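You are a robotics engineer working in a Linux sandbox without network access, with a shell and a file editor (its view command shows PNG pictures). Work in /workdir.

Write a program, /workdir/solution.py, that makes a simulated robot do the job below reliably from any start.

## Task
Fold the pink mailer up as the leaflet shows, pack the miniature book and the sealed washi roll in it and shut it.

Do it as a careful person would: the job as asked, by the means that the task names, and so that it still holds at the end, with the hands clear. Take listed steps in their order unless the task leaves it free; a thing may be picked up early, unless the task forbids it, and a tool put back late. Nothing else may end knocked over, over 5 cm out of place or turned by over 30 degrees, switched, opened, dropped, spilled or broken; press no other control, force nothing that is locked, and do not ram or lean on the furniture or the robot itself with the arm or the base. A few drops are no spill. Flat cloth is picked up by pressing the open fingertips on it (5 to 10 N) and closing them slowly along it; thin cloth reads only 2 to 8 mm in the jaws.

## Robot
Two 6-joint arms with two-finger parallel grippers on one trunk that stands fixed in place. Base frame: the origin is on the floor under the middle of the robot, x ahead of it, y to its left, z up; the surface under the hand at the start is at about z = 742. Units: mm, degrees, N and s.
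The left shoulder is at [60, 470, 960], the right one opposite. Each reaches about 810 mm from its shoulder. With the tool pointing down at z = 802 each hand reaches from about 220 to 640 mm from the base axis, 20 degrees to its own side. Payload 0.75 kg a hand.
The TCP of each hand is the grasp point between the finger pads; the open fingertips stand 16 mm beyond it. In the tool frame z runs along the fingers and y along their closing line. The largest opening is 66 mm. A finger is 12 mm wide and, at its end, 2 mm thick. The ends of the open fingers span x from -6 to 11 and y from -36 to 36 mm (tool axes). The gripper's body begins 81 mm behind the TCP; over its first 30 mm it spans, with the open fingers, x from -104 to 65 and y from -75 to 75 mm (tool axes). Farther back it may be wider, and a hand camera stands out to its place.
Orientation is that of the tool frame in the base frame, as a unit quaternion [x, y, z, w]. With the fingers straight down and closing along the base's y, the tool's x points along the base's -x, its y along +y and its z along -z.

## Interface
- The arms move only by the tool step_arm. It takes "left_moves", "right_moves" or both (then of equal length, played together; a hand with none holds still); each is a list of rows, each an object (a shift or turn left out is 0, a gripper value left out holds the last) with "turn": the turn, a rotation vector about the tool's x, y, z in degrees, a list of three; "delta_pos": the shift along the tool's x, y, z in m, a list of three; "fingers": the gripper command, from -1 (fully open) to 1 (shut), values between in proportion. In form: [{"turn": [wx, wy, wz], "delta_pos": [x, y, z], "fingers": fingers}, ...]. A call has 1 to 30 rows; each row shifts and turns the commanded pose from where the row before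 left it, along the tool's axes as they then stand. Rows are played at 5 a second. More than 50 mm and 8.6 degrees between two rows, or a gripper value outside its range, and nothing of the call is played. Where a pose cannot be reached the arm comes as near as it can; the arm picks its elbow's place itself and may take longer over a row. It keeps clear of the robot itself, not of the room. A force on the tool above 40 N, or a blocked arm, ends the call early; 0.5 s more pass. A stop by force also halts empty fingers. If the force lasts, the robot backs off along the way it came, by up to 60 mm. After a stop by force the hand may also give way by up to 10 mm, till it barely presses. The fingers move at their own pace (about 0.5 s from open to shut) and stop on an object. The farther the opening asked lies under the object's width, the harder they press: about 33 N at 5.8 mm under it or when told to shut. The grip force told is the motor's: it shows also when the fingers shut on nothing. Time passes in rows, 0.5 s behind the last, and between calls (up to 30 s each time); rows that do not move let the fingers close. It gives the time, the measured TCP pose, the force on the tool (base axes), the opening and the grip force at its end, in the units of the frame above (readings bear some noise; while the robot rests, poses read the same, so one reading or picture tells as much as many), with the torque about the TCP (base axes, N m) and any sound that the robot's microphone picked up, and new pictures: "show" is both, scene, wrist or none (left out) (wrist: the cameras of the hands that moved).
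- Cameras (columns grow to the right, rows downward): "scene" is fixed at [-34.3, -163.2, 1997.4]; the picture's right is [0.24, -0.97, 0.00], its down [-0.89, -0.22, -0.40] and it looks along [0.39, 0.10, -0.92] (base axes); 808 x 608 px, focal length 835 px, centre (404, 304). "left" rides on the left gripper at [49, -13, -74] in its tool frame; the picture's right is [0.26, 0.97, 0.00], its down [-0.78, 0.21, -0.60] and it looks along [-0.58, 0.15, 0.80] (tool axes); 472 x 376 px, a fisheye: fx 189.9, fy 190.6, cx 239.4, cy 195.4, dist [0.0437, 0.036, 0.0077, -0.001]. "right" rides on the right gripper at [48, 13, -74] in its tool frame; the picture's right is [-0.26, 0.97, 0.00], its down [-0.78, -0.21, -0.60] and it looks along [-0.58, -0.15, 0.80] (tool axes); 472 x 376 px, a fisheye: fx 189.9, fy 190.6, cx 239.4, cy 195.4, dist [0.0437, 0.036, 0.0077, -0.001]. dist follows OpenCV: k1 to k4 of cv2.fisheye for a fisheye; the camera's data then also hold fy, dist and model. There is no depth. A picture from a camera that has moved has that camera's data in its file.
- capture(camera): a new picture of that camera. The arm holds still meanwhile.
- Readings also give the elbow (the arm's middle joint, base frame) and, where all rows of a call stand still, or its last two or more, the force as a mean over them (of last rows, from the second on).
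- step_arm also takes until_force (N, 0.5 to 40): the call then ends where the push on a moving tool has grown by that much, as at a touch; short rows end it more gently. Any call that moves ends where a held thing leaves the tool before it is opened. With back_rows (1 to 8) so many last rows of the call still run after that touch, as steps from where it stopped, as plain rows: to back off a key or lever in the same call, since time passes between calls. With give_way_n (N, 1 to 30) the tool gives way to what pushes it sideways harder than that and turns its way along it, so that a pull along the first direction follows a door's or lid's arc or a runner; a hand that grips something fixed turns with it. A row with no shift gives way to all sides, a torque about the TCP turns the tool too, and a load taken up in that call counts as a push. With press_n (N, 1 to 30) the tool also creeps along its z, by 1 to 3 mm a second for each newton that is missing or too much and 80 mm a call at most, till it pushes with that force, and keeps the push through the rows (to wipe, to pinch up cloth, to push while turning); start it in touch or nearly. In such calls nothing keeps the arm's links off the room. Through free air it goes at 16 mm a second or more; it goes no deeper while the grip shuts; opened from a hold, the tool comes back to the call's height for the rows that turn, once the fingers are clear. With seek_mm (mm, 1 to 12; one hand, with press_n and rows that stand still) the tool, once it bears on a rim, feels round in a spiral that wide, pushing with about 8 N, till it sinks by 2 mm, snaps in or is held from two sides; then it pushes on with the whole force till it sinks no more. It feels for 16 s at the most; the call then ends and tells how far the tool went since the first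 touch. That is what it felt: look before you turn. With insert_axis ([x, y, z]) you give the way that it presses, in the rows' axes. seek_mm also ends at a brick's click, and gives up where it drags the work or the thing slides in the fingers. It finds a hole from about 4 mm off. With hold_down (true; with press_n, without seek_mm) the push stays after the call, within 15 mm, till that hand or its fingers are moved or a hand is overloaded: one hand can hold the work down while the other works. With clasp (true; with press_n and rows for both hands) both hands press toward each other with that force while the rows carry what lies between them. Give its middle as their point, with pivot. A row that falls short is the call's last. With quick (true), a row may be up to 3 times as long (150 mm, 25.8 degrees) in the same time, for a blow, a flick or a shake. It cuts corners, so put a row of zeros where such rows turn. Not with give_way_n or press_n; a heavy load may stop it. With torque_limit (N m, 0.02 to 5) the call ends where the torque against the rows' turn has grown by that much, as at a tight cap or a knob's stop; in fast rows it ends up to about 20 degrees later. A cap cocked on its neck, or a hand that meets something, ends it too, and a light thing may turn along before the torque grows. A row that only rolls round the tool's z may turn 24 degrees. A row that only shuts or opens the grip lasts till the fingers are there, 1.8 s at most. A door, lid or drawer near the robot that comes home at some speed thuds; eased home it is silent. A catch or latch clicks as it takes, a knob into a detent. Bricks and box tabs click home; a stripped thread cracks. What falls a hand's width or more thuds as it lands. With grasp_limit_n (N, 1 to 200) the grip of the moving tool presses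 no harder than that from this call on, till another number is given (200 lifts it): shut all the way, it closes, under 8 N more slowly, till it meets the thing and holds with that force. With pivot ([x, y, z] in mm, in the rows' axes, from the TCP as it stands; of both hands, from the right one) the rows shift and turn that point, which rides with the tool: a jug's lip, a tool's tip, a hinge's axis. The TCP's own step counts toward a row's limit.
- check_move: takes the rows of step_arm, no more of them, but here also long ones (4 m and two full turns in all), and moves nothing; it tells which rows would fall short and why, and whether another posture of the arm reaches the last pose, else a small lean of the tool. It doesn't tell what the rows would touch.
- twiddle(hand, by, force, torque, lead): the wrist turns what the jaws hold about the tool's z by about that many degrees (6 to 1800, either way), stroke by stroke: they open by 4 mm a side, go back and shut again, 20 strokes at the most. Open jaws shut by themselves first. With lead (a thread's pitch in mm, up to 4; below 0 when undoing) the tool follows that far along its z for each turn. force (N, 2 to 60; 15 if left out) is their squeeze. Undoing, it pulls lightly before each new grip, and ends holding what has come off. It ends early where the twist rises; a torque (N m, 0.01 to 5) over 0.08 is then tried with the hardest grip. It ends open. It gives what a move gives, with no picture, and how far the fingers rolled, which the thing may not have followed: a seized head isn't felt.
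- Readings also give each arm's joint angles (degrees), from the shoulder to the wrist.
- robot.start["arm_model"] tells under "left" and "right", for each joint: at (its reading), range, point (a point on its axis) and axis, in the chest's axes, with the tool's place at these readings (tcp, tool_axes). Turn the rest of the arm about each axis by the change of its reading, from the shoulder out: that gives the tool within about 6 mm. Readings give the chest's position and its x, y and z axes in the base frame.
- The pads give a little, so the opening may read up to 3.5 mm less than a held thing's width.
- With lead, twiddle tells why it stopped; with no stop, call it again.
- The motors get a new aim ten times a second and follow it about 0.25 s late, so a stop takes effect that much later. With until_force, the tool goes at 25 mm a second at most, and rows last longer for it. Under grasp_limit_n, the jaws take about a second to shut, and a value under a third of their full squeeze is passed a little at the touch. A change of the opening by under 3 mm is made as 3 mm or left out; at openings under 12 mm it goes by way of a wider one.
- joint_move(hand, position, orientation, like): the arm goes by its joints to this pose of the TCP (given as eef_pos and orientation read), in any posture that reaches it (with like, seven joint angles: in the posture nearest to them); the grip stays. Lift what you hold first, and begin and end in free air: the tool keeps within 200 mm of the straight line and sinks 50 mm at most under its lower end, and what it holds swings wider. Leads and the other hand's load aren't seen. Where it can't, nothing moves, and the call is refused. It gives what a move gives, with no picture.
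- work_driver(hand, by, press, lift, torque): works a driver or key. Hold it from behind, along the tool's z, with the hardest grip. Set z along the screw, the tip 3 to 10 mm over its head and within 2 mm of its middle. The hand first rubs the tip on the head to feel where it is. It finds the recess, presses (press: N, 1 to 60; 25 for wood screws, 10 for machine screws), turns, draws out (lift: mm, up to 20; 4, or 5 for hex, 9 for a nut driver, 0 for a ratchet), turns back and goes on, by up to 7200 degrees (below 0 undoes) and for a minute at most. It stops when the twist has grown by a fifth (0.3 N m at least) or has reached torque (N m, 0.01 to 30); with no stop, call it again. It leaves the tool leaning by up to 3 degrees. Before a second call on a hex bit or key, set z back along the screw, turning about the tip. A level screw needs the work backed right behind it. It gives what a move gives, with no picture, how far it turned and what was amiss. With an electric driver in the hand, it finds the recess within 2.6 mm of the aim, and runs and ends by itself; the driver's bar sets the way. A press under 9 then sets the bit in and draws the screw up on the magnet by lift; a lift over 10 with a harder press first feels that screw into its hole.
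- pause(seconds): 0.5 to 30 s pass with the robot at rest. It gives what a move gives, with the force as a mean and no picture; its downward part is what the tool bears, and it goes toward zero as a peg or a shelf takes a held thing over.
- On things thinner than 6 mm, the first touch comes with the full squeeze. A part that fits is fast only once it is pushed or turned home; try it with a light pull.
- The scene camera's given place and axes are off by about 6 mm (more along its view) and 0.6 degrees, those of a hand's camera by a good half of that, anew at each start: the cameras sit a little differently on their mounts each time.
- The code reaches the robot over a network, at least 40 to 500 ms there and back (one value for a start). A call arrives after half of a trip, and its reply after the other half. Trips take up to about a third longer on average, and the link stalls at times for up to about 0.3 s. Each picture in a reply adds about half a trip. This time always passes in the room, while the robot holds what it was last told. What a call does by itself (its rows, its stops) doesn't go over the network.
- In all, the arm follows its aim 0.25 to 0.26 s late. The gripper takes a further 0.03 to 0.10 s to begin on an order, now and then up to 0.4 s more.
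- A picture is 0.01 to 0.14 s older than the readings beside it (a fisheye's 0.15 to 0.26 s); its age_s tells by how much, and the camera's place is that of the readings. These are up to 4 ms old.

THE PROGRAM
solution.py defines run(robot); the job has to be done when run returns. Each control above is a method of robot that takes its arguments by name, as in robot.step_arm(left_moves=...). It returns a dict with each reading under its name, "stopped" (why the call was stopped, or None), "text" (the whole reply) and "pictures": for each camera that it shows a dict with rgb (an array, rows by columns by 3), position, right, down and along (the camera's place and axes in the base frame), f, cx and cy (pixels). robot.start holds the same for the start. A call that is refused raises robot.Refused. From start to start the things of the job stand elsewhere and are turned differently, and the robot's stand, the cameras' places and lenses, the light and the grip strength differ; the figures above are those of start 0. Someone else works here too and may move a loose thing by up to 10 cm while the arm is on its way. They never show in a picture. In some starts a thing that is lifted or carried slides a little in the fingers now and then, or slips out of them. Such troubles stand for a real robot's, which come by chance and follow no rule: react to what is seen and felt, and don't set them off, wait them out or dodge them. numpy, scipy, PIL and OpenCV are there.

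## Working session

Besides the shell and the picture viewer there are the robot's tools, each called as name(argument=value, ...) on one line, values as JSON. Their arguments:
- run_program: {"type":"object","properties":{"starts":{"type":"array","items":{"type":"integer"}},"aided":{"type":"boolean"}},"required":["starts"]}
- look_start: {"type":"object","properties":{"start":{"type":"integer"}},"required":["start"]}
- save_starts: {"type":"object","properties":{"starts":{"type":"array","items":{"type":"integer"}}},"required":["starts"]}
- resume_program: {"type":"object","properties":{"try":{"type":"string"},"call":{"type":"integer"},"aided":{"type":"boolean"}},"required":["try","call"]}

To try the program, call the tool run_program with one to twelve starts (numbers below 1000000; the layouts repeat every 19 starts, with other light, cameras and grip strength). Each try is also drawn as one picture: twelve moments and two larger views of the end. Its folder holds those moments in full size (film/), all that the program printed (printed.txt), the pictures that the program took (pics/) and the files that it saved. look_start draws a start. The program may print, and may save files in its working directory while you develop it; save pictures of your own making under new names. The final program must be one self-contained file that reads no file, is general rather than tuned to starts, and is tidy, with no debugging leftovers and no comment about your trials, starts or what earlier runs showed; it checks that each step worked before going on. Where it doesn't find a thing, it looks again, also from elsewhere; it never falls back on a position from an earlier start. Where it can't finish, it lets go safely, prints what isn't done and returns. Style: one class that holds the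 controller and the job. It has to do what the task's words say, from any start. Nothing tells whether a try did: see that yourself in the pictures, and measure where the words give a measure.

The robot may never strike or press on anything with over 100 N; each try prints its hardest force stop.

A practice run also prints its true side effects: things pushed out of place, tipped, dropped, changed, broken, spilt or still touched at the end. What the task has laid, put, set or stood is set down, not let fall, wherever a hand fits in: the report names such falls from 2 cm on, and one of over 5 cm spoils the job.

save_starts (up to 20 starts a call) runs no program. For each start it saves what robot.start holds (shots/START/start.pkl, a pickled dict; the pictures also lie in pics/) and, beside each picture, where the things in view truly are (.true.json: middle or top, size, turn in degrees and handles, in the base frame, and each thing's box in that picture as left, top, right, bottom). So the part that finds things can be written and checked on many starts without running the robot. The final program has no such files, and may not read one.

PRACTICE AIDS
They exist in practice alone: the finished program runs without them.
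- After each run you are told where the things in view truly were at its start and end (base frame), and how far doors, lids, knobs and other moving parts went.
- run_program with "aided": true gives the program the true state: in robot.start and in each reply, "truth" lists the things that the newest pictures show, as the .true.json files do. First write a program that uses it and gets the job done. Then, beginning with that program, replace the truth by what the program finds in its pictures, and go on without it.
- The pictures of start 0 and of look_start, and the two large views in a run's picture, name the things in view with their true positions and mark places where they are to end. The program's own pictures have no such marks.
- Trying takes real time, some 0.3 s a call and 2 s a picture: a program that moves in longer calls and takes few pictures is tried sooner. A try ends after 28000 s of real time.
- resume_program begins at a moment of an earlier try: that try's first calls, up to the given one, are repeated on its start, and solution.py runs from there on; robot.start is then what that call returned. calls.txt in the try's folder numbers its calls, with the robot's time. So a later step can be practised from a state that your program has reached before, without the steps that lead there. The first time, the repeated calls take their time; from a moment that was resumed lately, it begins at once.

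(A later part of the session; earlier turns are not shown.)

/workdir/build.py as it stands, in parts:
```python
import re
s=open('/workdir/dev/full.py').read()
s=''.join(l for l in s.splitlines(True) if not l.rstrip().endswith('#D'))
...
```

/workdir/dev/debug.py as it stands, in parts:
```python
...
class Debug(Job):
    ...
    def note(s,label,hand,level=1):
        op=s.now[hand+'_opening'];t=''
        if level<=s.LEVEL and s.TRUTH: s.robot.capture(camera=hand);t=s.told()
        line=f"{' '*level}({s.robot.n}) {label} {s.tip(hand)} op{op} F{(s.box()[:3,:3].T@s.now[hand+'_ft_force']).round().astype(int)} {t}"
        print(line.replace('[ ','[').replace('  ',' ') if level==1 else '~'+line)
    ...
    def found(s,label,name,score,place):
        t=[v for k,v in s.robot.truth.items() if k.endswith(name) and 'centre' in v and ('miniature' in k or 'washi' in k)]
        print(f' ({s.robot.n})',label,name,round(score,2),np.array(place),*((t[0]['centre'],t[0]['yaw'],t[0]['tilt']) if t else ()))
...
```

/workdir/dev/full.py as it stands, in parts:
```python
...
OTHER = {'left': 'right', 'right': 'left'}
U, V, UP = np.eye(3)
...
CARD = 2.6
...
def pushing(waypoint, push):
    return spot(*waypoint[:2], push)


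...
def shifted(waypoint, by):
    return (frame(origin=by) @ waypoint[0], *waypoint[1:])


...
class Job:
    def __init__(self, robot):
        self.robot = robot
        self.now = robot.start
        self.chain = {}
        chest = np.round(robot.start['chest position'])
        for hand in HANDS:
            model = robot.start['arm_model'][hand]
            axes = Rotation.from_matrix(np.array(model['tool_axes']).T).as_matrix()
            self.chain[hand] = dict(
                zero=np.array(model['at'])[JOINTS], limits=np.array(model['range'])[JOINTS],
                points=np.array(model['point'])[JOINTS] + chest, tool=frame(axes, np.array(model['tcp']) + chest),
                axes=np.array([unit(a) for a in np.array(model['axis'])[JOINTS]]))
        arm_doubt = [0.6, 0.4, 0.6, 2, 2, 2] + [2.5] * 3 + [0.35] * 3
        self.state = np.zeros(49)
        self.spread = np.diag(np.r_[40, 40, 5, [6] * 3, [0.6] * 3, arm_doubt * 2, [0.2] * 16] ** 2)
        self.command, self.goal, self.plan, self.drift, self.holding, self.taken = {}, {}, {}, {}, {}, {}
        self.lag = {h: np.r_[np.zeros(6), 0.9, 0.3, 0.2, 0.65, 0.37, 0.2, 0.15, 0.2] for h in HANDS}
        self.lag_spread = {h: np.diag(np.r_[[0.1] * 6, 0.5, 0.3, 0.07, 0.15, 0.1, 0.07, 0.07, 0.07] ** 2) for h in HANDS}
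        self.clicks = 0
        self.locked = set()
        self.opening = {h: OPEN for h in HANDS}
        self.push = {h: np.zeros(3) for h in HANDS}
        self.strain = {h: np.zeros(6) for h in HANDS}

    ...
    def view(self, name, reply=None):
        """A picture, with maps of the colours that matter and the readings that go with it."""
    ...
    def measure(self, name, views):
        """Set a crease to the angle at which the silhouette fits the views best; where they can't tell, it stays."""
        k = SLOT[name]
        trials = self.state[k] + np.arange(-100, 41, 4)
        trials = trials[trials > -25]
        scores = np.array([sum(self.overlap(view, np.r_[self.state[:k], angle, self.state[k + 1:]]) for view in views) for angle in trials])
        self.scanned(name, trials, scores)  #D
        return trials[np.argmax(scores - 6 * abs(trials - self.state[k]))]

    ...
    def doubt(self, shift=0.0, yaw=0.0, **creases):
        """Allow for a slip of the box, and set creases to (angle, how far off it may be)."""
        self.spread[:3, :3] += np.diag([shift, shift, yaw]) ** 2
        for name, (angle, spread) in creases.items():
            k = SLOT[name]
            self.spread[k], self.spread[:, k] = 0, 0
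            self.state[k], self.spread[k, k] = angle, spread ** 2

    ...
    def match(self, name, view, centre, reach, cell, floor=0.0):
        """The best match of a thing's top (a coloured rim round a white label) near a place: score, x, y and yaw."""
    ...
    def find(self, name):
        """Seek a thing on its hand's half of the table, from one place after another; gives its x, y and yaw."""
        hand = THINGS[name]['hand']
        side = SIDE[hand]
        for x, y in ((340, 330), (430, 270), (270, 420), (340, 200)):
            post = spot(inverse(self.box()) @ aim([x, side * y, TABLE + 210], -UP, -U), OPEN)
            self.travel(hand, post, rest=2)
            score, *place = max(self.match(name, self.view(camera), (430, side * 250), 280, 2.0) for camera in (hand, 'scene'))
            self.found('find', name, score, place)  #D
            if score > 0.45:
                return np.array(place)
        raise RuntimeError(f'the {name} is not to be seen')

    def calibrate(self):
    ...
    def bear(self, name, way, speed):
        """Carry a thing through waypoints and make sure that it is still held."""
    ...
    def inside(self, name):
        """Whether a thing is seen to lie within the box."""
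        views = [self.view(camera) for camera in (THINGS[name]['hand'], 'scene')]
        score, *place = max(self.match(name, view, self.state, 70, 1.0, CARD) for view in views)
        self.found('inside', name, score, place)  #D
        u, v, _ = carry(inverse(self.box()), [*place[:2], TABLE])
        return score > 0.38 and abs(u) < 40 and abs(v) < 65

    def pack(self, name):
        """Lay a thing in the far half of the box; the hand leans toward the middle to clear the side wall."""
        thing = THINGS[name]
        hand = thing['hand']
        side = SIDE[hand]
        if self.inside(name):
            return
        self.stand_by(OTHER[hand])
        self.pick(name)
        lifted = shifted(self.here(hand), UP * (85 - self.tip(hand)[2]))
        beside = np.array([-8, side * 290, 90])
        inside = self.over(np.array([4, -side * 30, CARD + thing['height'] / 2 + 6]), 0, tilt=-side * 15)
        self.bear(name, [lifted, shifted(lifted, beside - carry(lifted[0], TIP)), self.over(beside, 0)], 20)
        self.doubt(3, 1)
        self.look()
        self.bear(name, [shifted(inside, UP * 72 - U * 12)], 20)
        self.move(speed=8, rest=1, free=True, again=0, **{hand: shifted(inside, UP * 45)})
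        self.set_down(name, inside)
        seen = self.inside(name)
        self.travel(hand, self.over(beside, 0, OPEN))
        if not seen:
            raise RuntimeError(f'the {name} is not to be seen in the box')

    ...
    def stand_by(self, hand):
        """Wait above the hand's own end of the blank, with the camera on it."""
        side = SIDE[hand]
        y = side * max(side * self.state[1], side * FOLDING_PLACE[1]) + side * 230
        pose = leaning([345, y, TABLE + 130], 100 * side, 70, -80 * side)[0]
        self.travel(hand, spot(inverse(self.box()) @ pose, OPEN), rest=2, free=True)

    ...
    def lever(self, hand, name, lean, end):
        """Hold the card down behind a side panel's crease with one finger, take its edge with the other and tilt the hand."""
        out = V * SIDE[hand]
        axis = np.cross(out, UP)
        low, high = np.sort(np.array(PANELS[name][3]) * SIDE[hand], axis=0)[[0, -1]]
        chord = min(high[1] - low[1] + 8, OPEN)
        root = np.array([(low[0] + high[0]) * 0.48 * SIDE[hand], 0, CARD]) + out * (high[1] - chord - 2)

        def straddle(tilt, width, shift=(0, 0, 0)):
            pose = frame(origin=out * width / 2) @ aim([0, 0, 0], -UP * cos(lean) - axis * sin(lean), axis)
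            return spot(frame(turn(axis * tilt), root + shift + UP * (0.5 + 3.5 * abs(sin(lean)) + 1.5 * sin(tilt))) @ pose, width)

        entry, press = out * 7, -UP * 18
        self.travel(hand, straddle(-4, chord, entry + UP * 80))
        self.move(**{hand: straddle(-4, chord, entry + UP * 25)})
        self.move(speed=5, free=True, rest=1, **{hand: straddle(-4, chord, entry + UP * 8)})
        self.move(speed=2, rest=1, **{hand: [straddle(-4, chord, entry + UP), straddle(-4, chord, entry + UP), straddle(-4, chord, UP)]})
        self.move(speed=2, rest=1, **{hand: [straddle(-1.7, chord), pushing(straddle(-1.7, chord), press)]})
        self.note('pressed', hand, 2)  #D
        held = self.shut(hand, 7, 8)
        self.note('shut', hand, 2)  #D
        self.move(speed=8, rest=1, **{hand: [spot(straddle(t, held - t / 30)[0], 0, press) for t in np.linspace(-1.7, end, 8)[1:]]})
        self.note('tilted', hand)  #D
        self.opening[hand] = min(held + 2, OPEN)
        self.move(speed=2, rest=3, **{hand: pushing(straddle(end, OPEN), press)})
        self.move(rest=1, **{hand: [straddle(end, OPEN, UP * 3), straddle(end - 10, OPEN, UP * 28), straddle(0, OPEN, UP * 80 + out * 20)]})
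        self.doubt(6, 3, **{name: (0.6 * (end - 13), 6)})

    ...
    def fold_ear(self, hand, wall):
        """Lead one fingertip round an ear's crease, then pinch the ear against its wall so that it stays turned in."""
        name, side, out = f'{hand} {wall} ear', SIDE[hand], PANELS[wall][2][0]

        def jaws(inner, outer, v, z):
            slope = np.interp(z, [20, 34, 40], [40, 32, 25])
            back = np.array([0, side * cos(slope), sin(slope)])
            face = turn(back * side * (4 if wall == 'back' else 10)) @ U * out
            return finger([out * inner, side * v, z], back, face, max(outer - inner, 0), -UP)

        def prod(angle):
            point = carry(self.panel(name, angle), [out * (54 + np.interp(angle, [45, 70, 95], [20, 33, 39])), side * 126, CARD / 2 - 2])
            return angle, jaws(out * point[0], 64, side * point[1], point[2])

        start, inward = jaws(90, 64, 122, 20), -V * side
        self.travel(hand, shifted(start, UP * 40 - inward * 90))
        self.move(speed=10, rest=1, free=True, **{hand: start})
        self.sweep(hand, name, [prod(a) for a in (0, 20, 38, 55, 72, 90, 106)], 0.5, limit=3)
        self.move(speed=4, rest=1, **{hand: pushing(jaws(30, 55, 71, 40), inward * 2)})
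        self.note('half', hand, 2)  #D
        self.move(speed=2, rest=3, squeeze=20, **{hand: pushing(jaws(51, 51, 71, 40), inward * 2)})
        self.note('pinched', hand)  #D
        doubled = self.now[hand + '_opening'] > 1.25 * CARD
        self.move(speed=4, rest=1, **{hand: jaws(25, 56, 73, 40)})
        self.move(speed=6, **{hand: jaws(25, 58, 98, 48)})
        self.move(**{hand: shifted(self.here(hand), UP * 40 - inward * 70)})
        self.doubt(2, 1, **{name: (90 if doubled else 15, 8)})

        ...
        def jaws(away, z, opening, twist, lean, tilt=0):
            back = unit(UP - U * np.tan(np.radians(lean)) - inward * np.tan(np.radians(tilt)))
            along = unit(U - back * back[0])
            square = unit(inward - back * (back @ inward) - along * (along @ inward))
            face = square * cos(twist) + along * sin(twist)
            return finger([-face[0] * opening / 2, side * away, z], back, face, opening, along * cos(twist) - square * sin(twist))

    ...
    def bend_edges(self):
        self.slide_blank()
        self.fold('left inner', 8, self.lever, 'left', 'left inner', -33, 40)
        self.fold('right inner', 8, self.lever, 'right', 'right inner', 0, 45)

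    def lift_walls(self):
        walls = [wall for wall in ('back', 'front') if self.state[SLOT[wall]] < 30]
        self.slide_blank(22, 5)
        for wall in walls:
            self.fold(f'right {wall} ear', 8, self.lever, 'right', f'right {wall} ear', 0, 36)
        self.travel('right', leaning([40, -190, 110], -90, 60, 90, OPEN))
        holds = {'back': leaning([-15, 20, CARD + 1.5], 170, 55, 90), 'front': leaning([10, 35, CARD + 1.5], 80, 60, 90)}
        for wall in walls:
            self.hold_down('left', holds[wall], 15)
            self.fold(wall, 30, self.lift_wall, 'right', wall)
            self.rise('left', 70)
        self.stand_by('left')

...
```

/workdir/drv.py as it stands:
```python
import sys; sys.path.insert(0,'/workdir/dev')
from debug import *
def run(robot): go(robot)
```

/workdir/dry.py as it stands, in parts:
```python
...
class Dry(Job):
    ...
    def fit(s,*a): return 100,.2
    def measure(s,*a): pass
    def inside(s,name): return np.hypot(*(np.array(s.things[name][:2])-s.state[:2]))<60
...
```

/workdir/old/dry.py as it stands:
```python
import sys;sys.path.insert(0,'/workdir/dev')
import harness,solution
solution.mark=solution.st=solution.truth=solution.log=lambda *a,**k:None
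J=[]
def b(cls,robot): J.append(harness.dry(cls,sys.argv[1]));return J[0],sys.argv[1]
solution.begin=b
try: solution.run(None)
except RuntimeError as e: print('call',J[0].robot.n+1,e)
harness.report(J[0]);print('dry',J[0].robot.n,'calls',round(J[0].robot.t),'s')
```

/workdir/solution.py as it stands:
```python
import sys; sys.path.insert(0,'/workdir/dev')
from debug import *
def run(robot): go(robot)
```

```bash
cd /workdir && export OMP_NUM_THREADS=1 && python3 - <<'E'
p='/workdir/dev/full.py';s=open(p).read()
def rep(a,b,n=1):
    global s
    assert s.count(a)==n,(a,s.count(a));s=s.replace(a,b)
rep('''        """Set a crease to the angle at which the silhouette fits the views best; where they can't tell, it stays."""''',
    '''        """The angle of a crease at which the silhouette fits the views best; where they can't tell, the present one."""''')
rep('''        for x, y in ((340, 330), (430, 270), (270, 420), (340, 200)):
''','''        best = (0.0,)
        for x, y in ((340, 330), (430, 270), (270, 420), (340, 200)):
''')
rep('''            score, *place = max(self.match(name, self.view(camera), (430, side * 250), 280, 2.0) for camera in (hand, 'scene'))
            self.found('find', name, score, place)  #D
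            if score > 0.45:
                return np.array(place)
        raise RuntimeError(f'the {name} is not to be seen')
''','''            best = max(best, *(self.match(name, self.view(camera), (430, side * 250), 280, 2.0) for camera in (hand, 'scene')))
            self.found('find', name, best[0], best[1:])  #D
            if best[0] > 0.45:
                break
        if best[0] < 0.3:
            raise RuntimeError(f'the {name} is not to be seen')
        return np.array(best[1:])
''')
rep("        if self.inside(name):\n            return\n        self.stand_by(OTHER[hand])","        if name in self.brought and self.inside(name):\n            return\n        self.stand_by(OTHER[hand])")
rep("        self.bear(name, [shifted(inside, UP * 72 - U * 12)], 20)\n","        self.brought.add(name)\n        self.bear(name, [shifted(inside, UP * 72 - U * 12)], 20)\n")
rep("        self.locked = set()\n","        self.locked, self.brought = set(), set()\n")
rep("return score > 0.38 and","return score > 0.42 and")
rep('''        self.note('tilted', hand)  #D
''','''        self.note('tilted', hand)  #D
        bent = self.now[hand + '_opening'] > chord - 12
''')
rep("self.doubt(6, 3, **{name: (0.6 * (end - 13), 6)})","self.doubt(6, 3, **{name: (0.6 * (end - 11) * bent, 6)})")
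rep("'left inner', 8,","'left inner', 7,");rep("'right inner', 8,","'right inner', 7,");rep("ear', 8, self.lever","ear', 7, self.lever")
rep("pushing(jaws(30, 55, 71, 40), inward * 2)","pushing(jaws(30, 55, 68, 40), inward * 2)")
rep("pushing(jaws(51, 51, 71, 40), inward * 2)","pushing(jaws(51, 51, 66, 40), inward * 2)")
rep("jaws(25, 56, 73, 40)","jaws(25, 56, 69, 40)")
rep("> 1.25 * CARD","> 1.3 * CARD")
open(p,'w').write(s)
E
sed -i 's/    def measure(s,\*a): pass/    def measure(s,n,v): return s.state[SLOT[n]]/' dry.py; python3 dry.py -m -c 2>&1 | tail -40
```

```text
lever l x min (161, '(-9,-9,4)') n 6
lift_wall.unwind r Rw min (0, '(-9,-9,-4)') n 8
crease_back_wall.sweep r Rw min (0, '(-9,-9,-4)') n 8
fold_ear.sweep r Ri min (2, '(-9,-9,-4)') n 8
fold_ear r Rw min (0, '(-9,-9,-4)') n 8
fold_ear.travel r x min (168, '(-9,-9,-4)') n 2
fold_ear r x min (168, '(-9,-9,-4)') n 2
fold_ear.sweep r x min (179, '(-9,-9,-4)') n 2
fold_ear l Lw min (0, '(-9,-9,-4)') n 8
raise_wall l reach min (6, '(9,-9,-4)') n 4
seat_wall hands min (10, '(-9,-9,-4)') n 8
raise_wall r Rw min (2, '(-9,-9,-4)') n 8
raise_wall r tuck min (1, '(-9,-9,-4)') n 8
set_down l front min (8, '(-9,-9,-4)') n 8
set_down r front min (8, '(-9,-9,-4)') n 8
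set_down r Li min (9, '(-9,-9,-4)') n 8
hover.travel r tuck min (2, '(-9,-9,-4)') n 1
shut_lid l tuck min (0, '(-9,-9,-4)') n 8
fold_ear.travel l x min (168, '(-9,-9,4)') n 2
fold_ear l x min (168, '(-9,-9,4)') n 2
fold_ear.sweep l x min (178, '(-9,-9,4)') n 2
seat_wall r j5 min (12, '(-9,-9,4)') n 1
crease_wing.travel l tuck min (1, '(-9,9,4)') n 4
raise_wall l lim min (3, '(9,-9,-4)') n 2
shut_lid.travel l reach min (7, '(9,-9,-4)') n 1
shut_lid l reach min (10, '(9,-9,-4)') n 1
lever l lim min (5, '(9,-9,4)') n 1
land.feel l lim min (6, '(9,-9,4)') n 1
lift_walls.hold_down l lim min (6, '(9,-9,4)') n 1
lift_walls.rise l lim min (6, '(9,-9,4)') n 1
crease_back_wall.travel r lim min (4, '(9,-9,4)') n 2
crease_back_wall r lim min (3, '(9,9,4)') n 2
crease_back_wall.sweep r lim min (3, '(9,9,4)') n 2
calls 449 time 883
```

```bash
cd /workdir && cp drv.py solution.py && cp dev/full.py old/full_072.py
```

```text
(no output)
```

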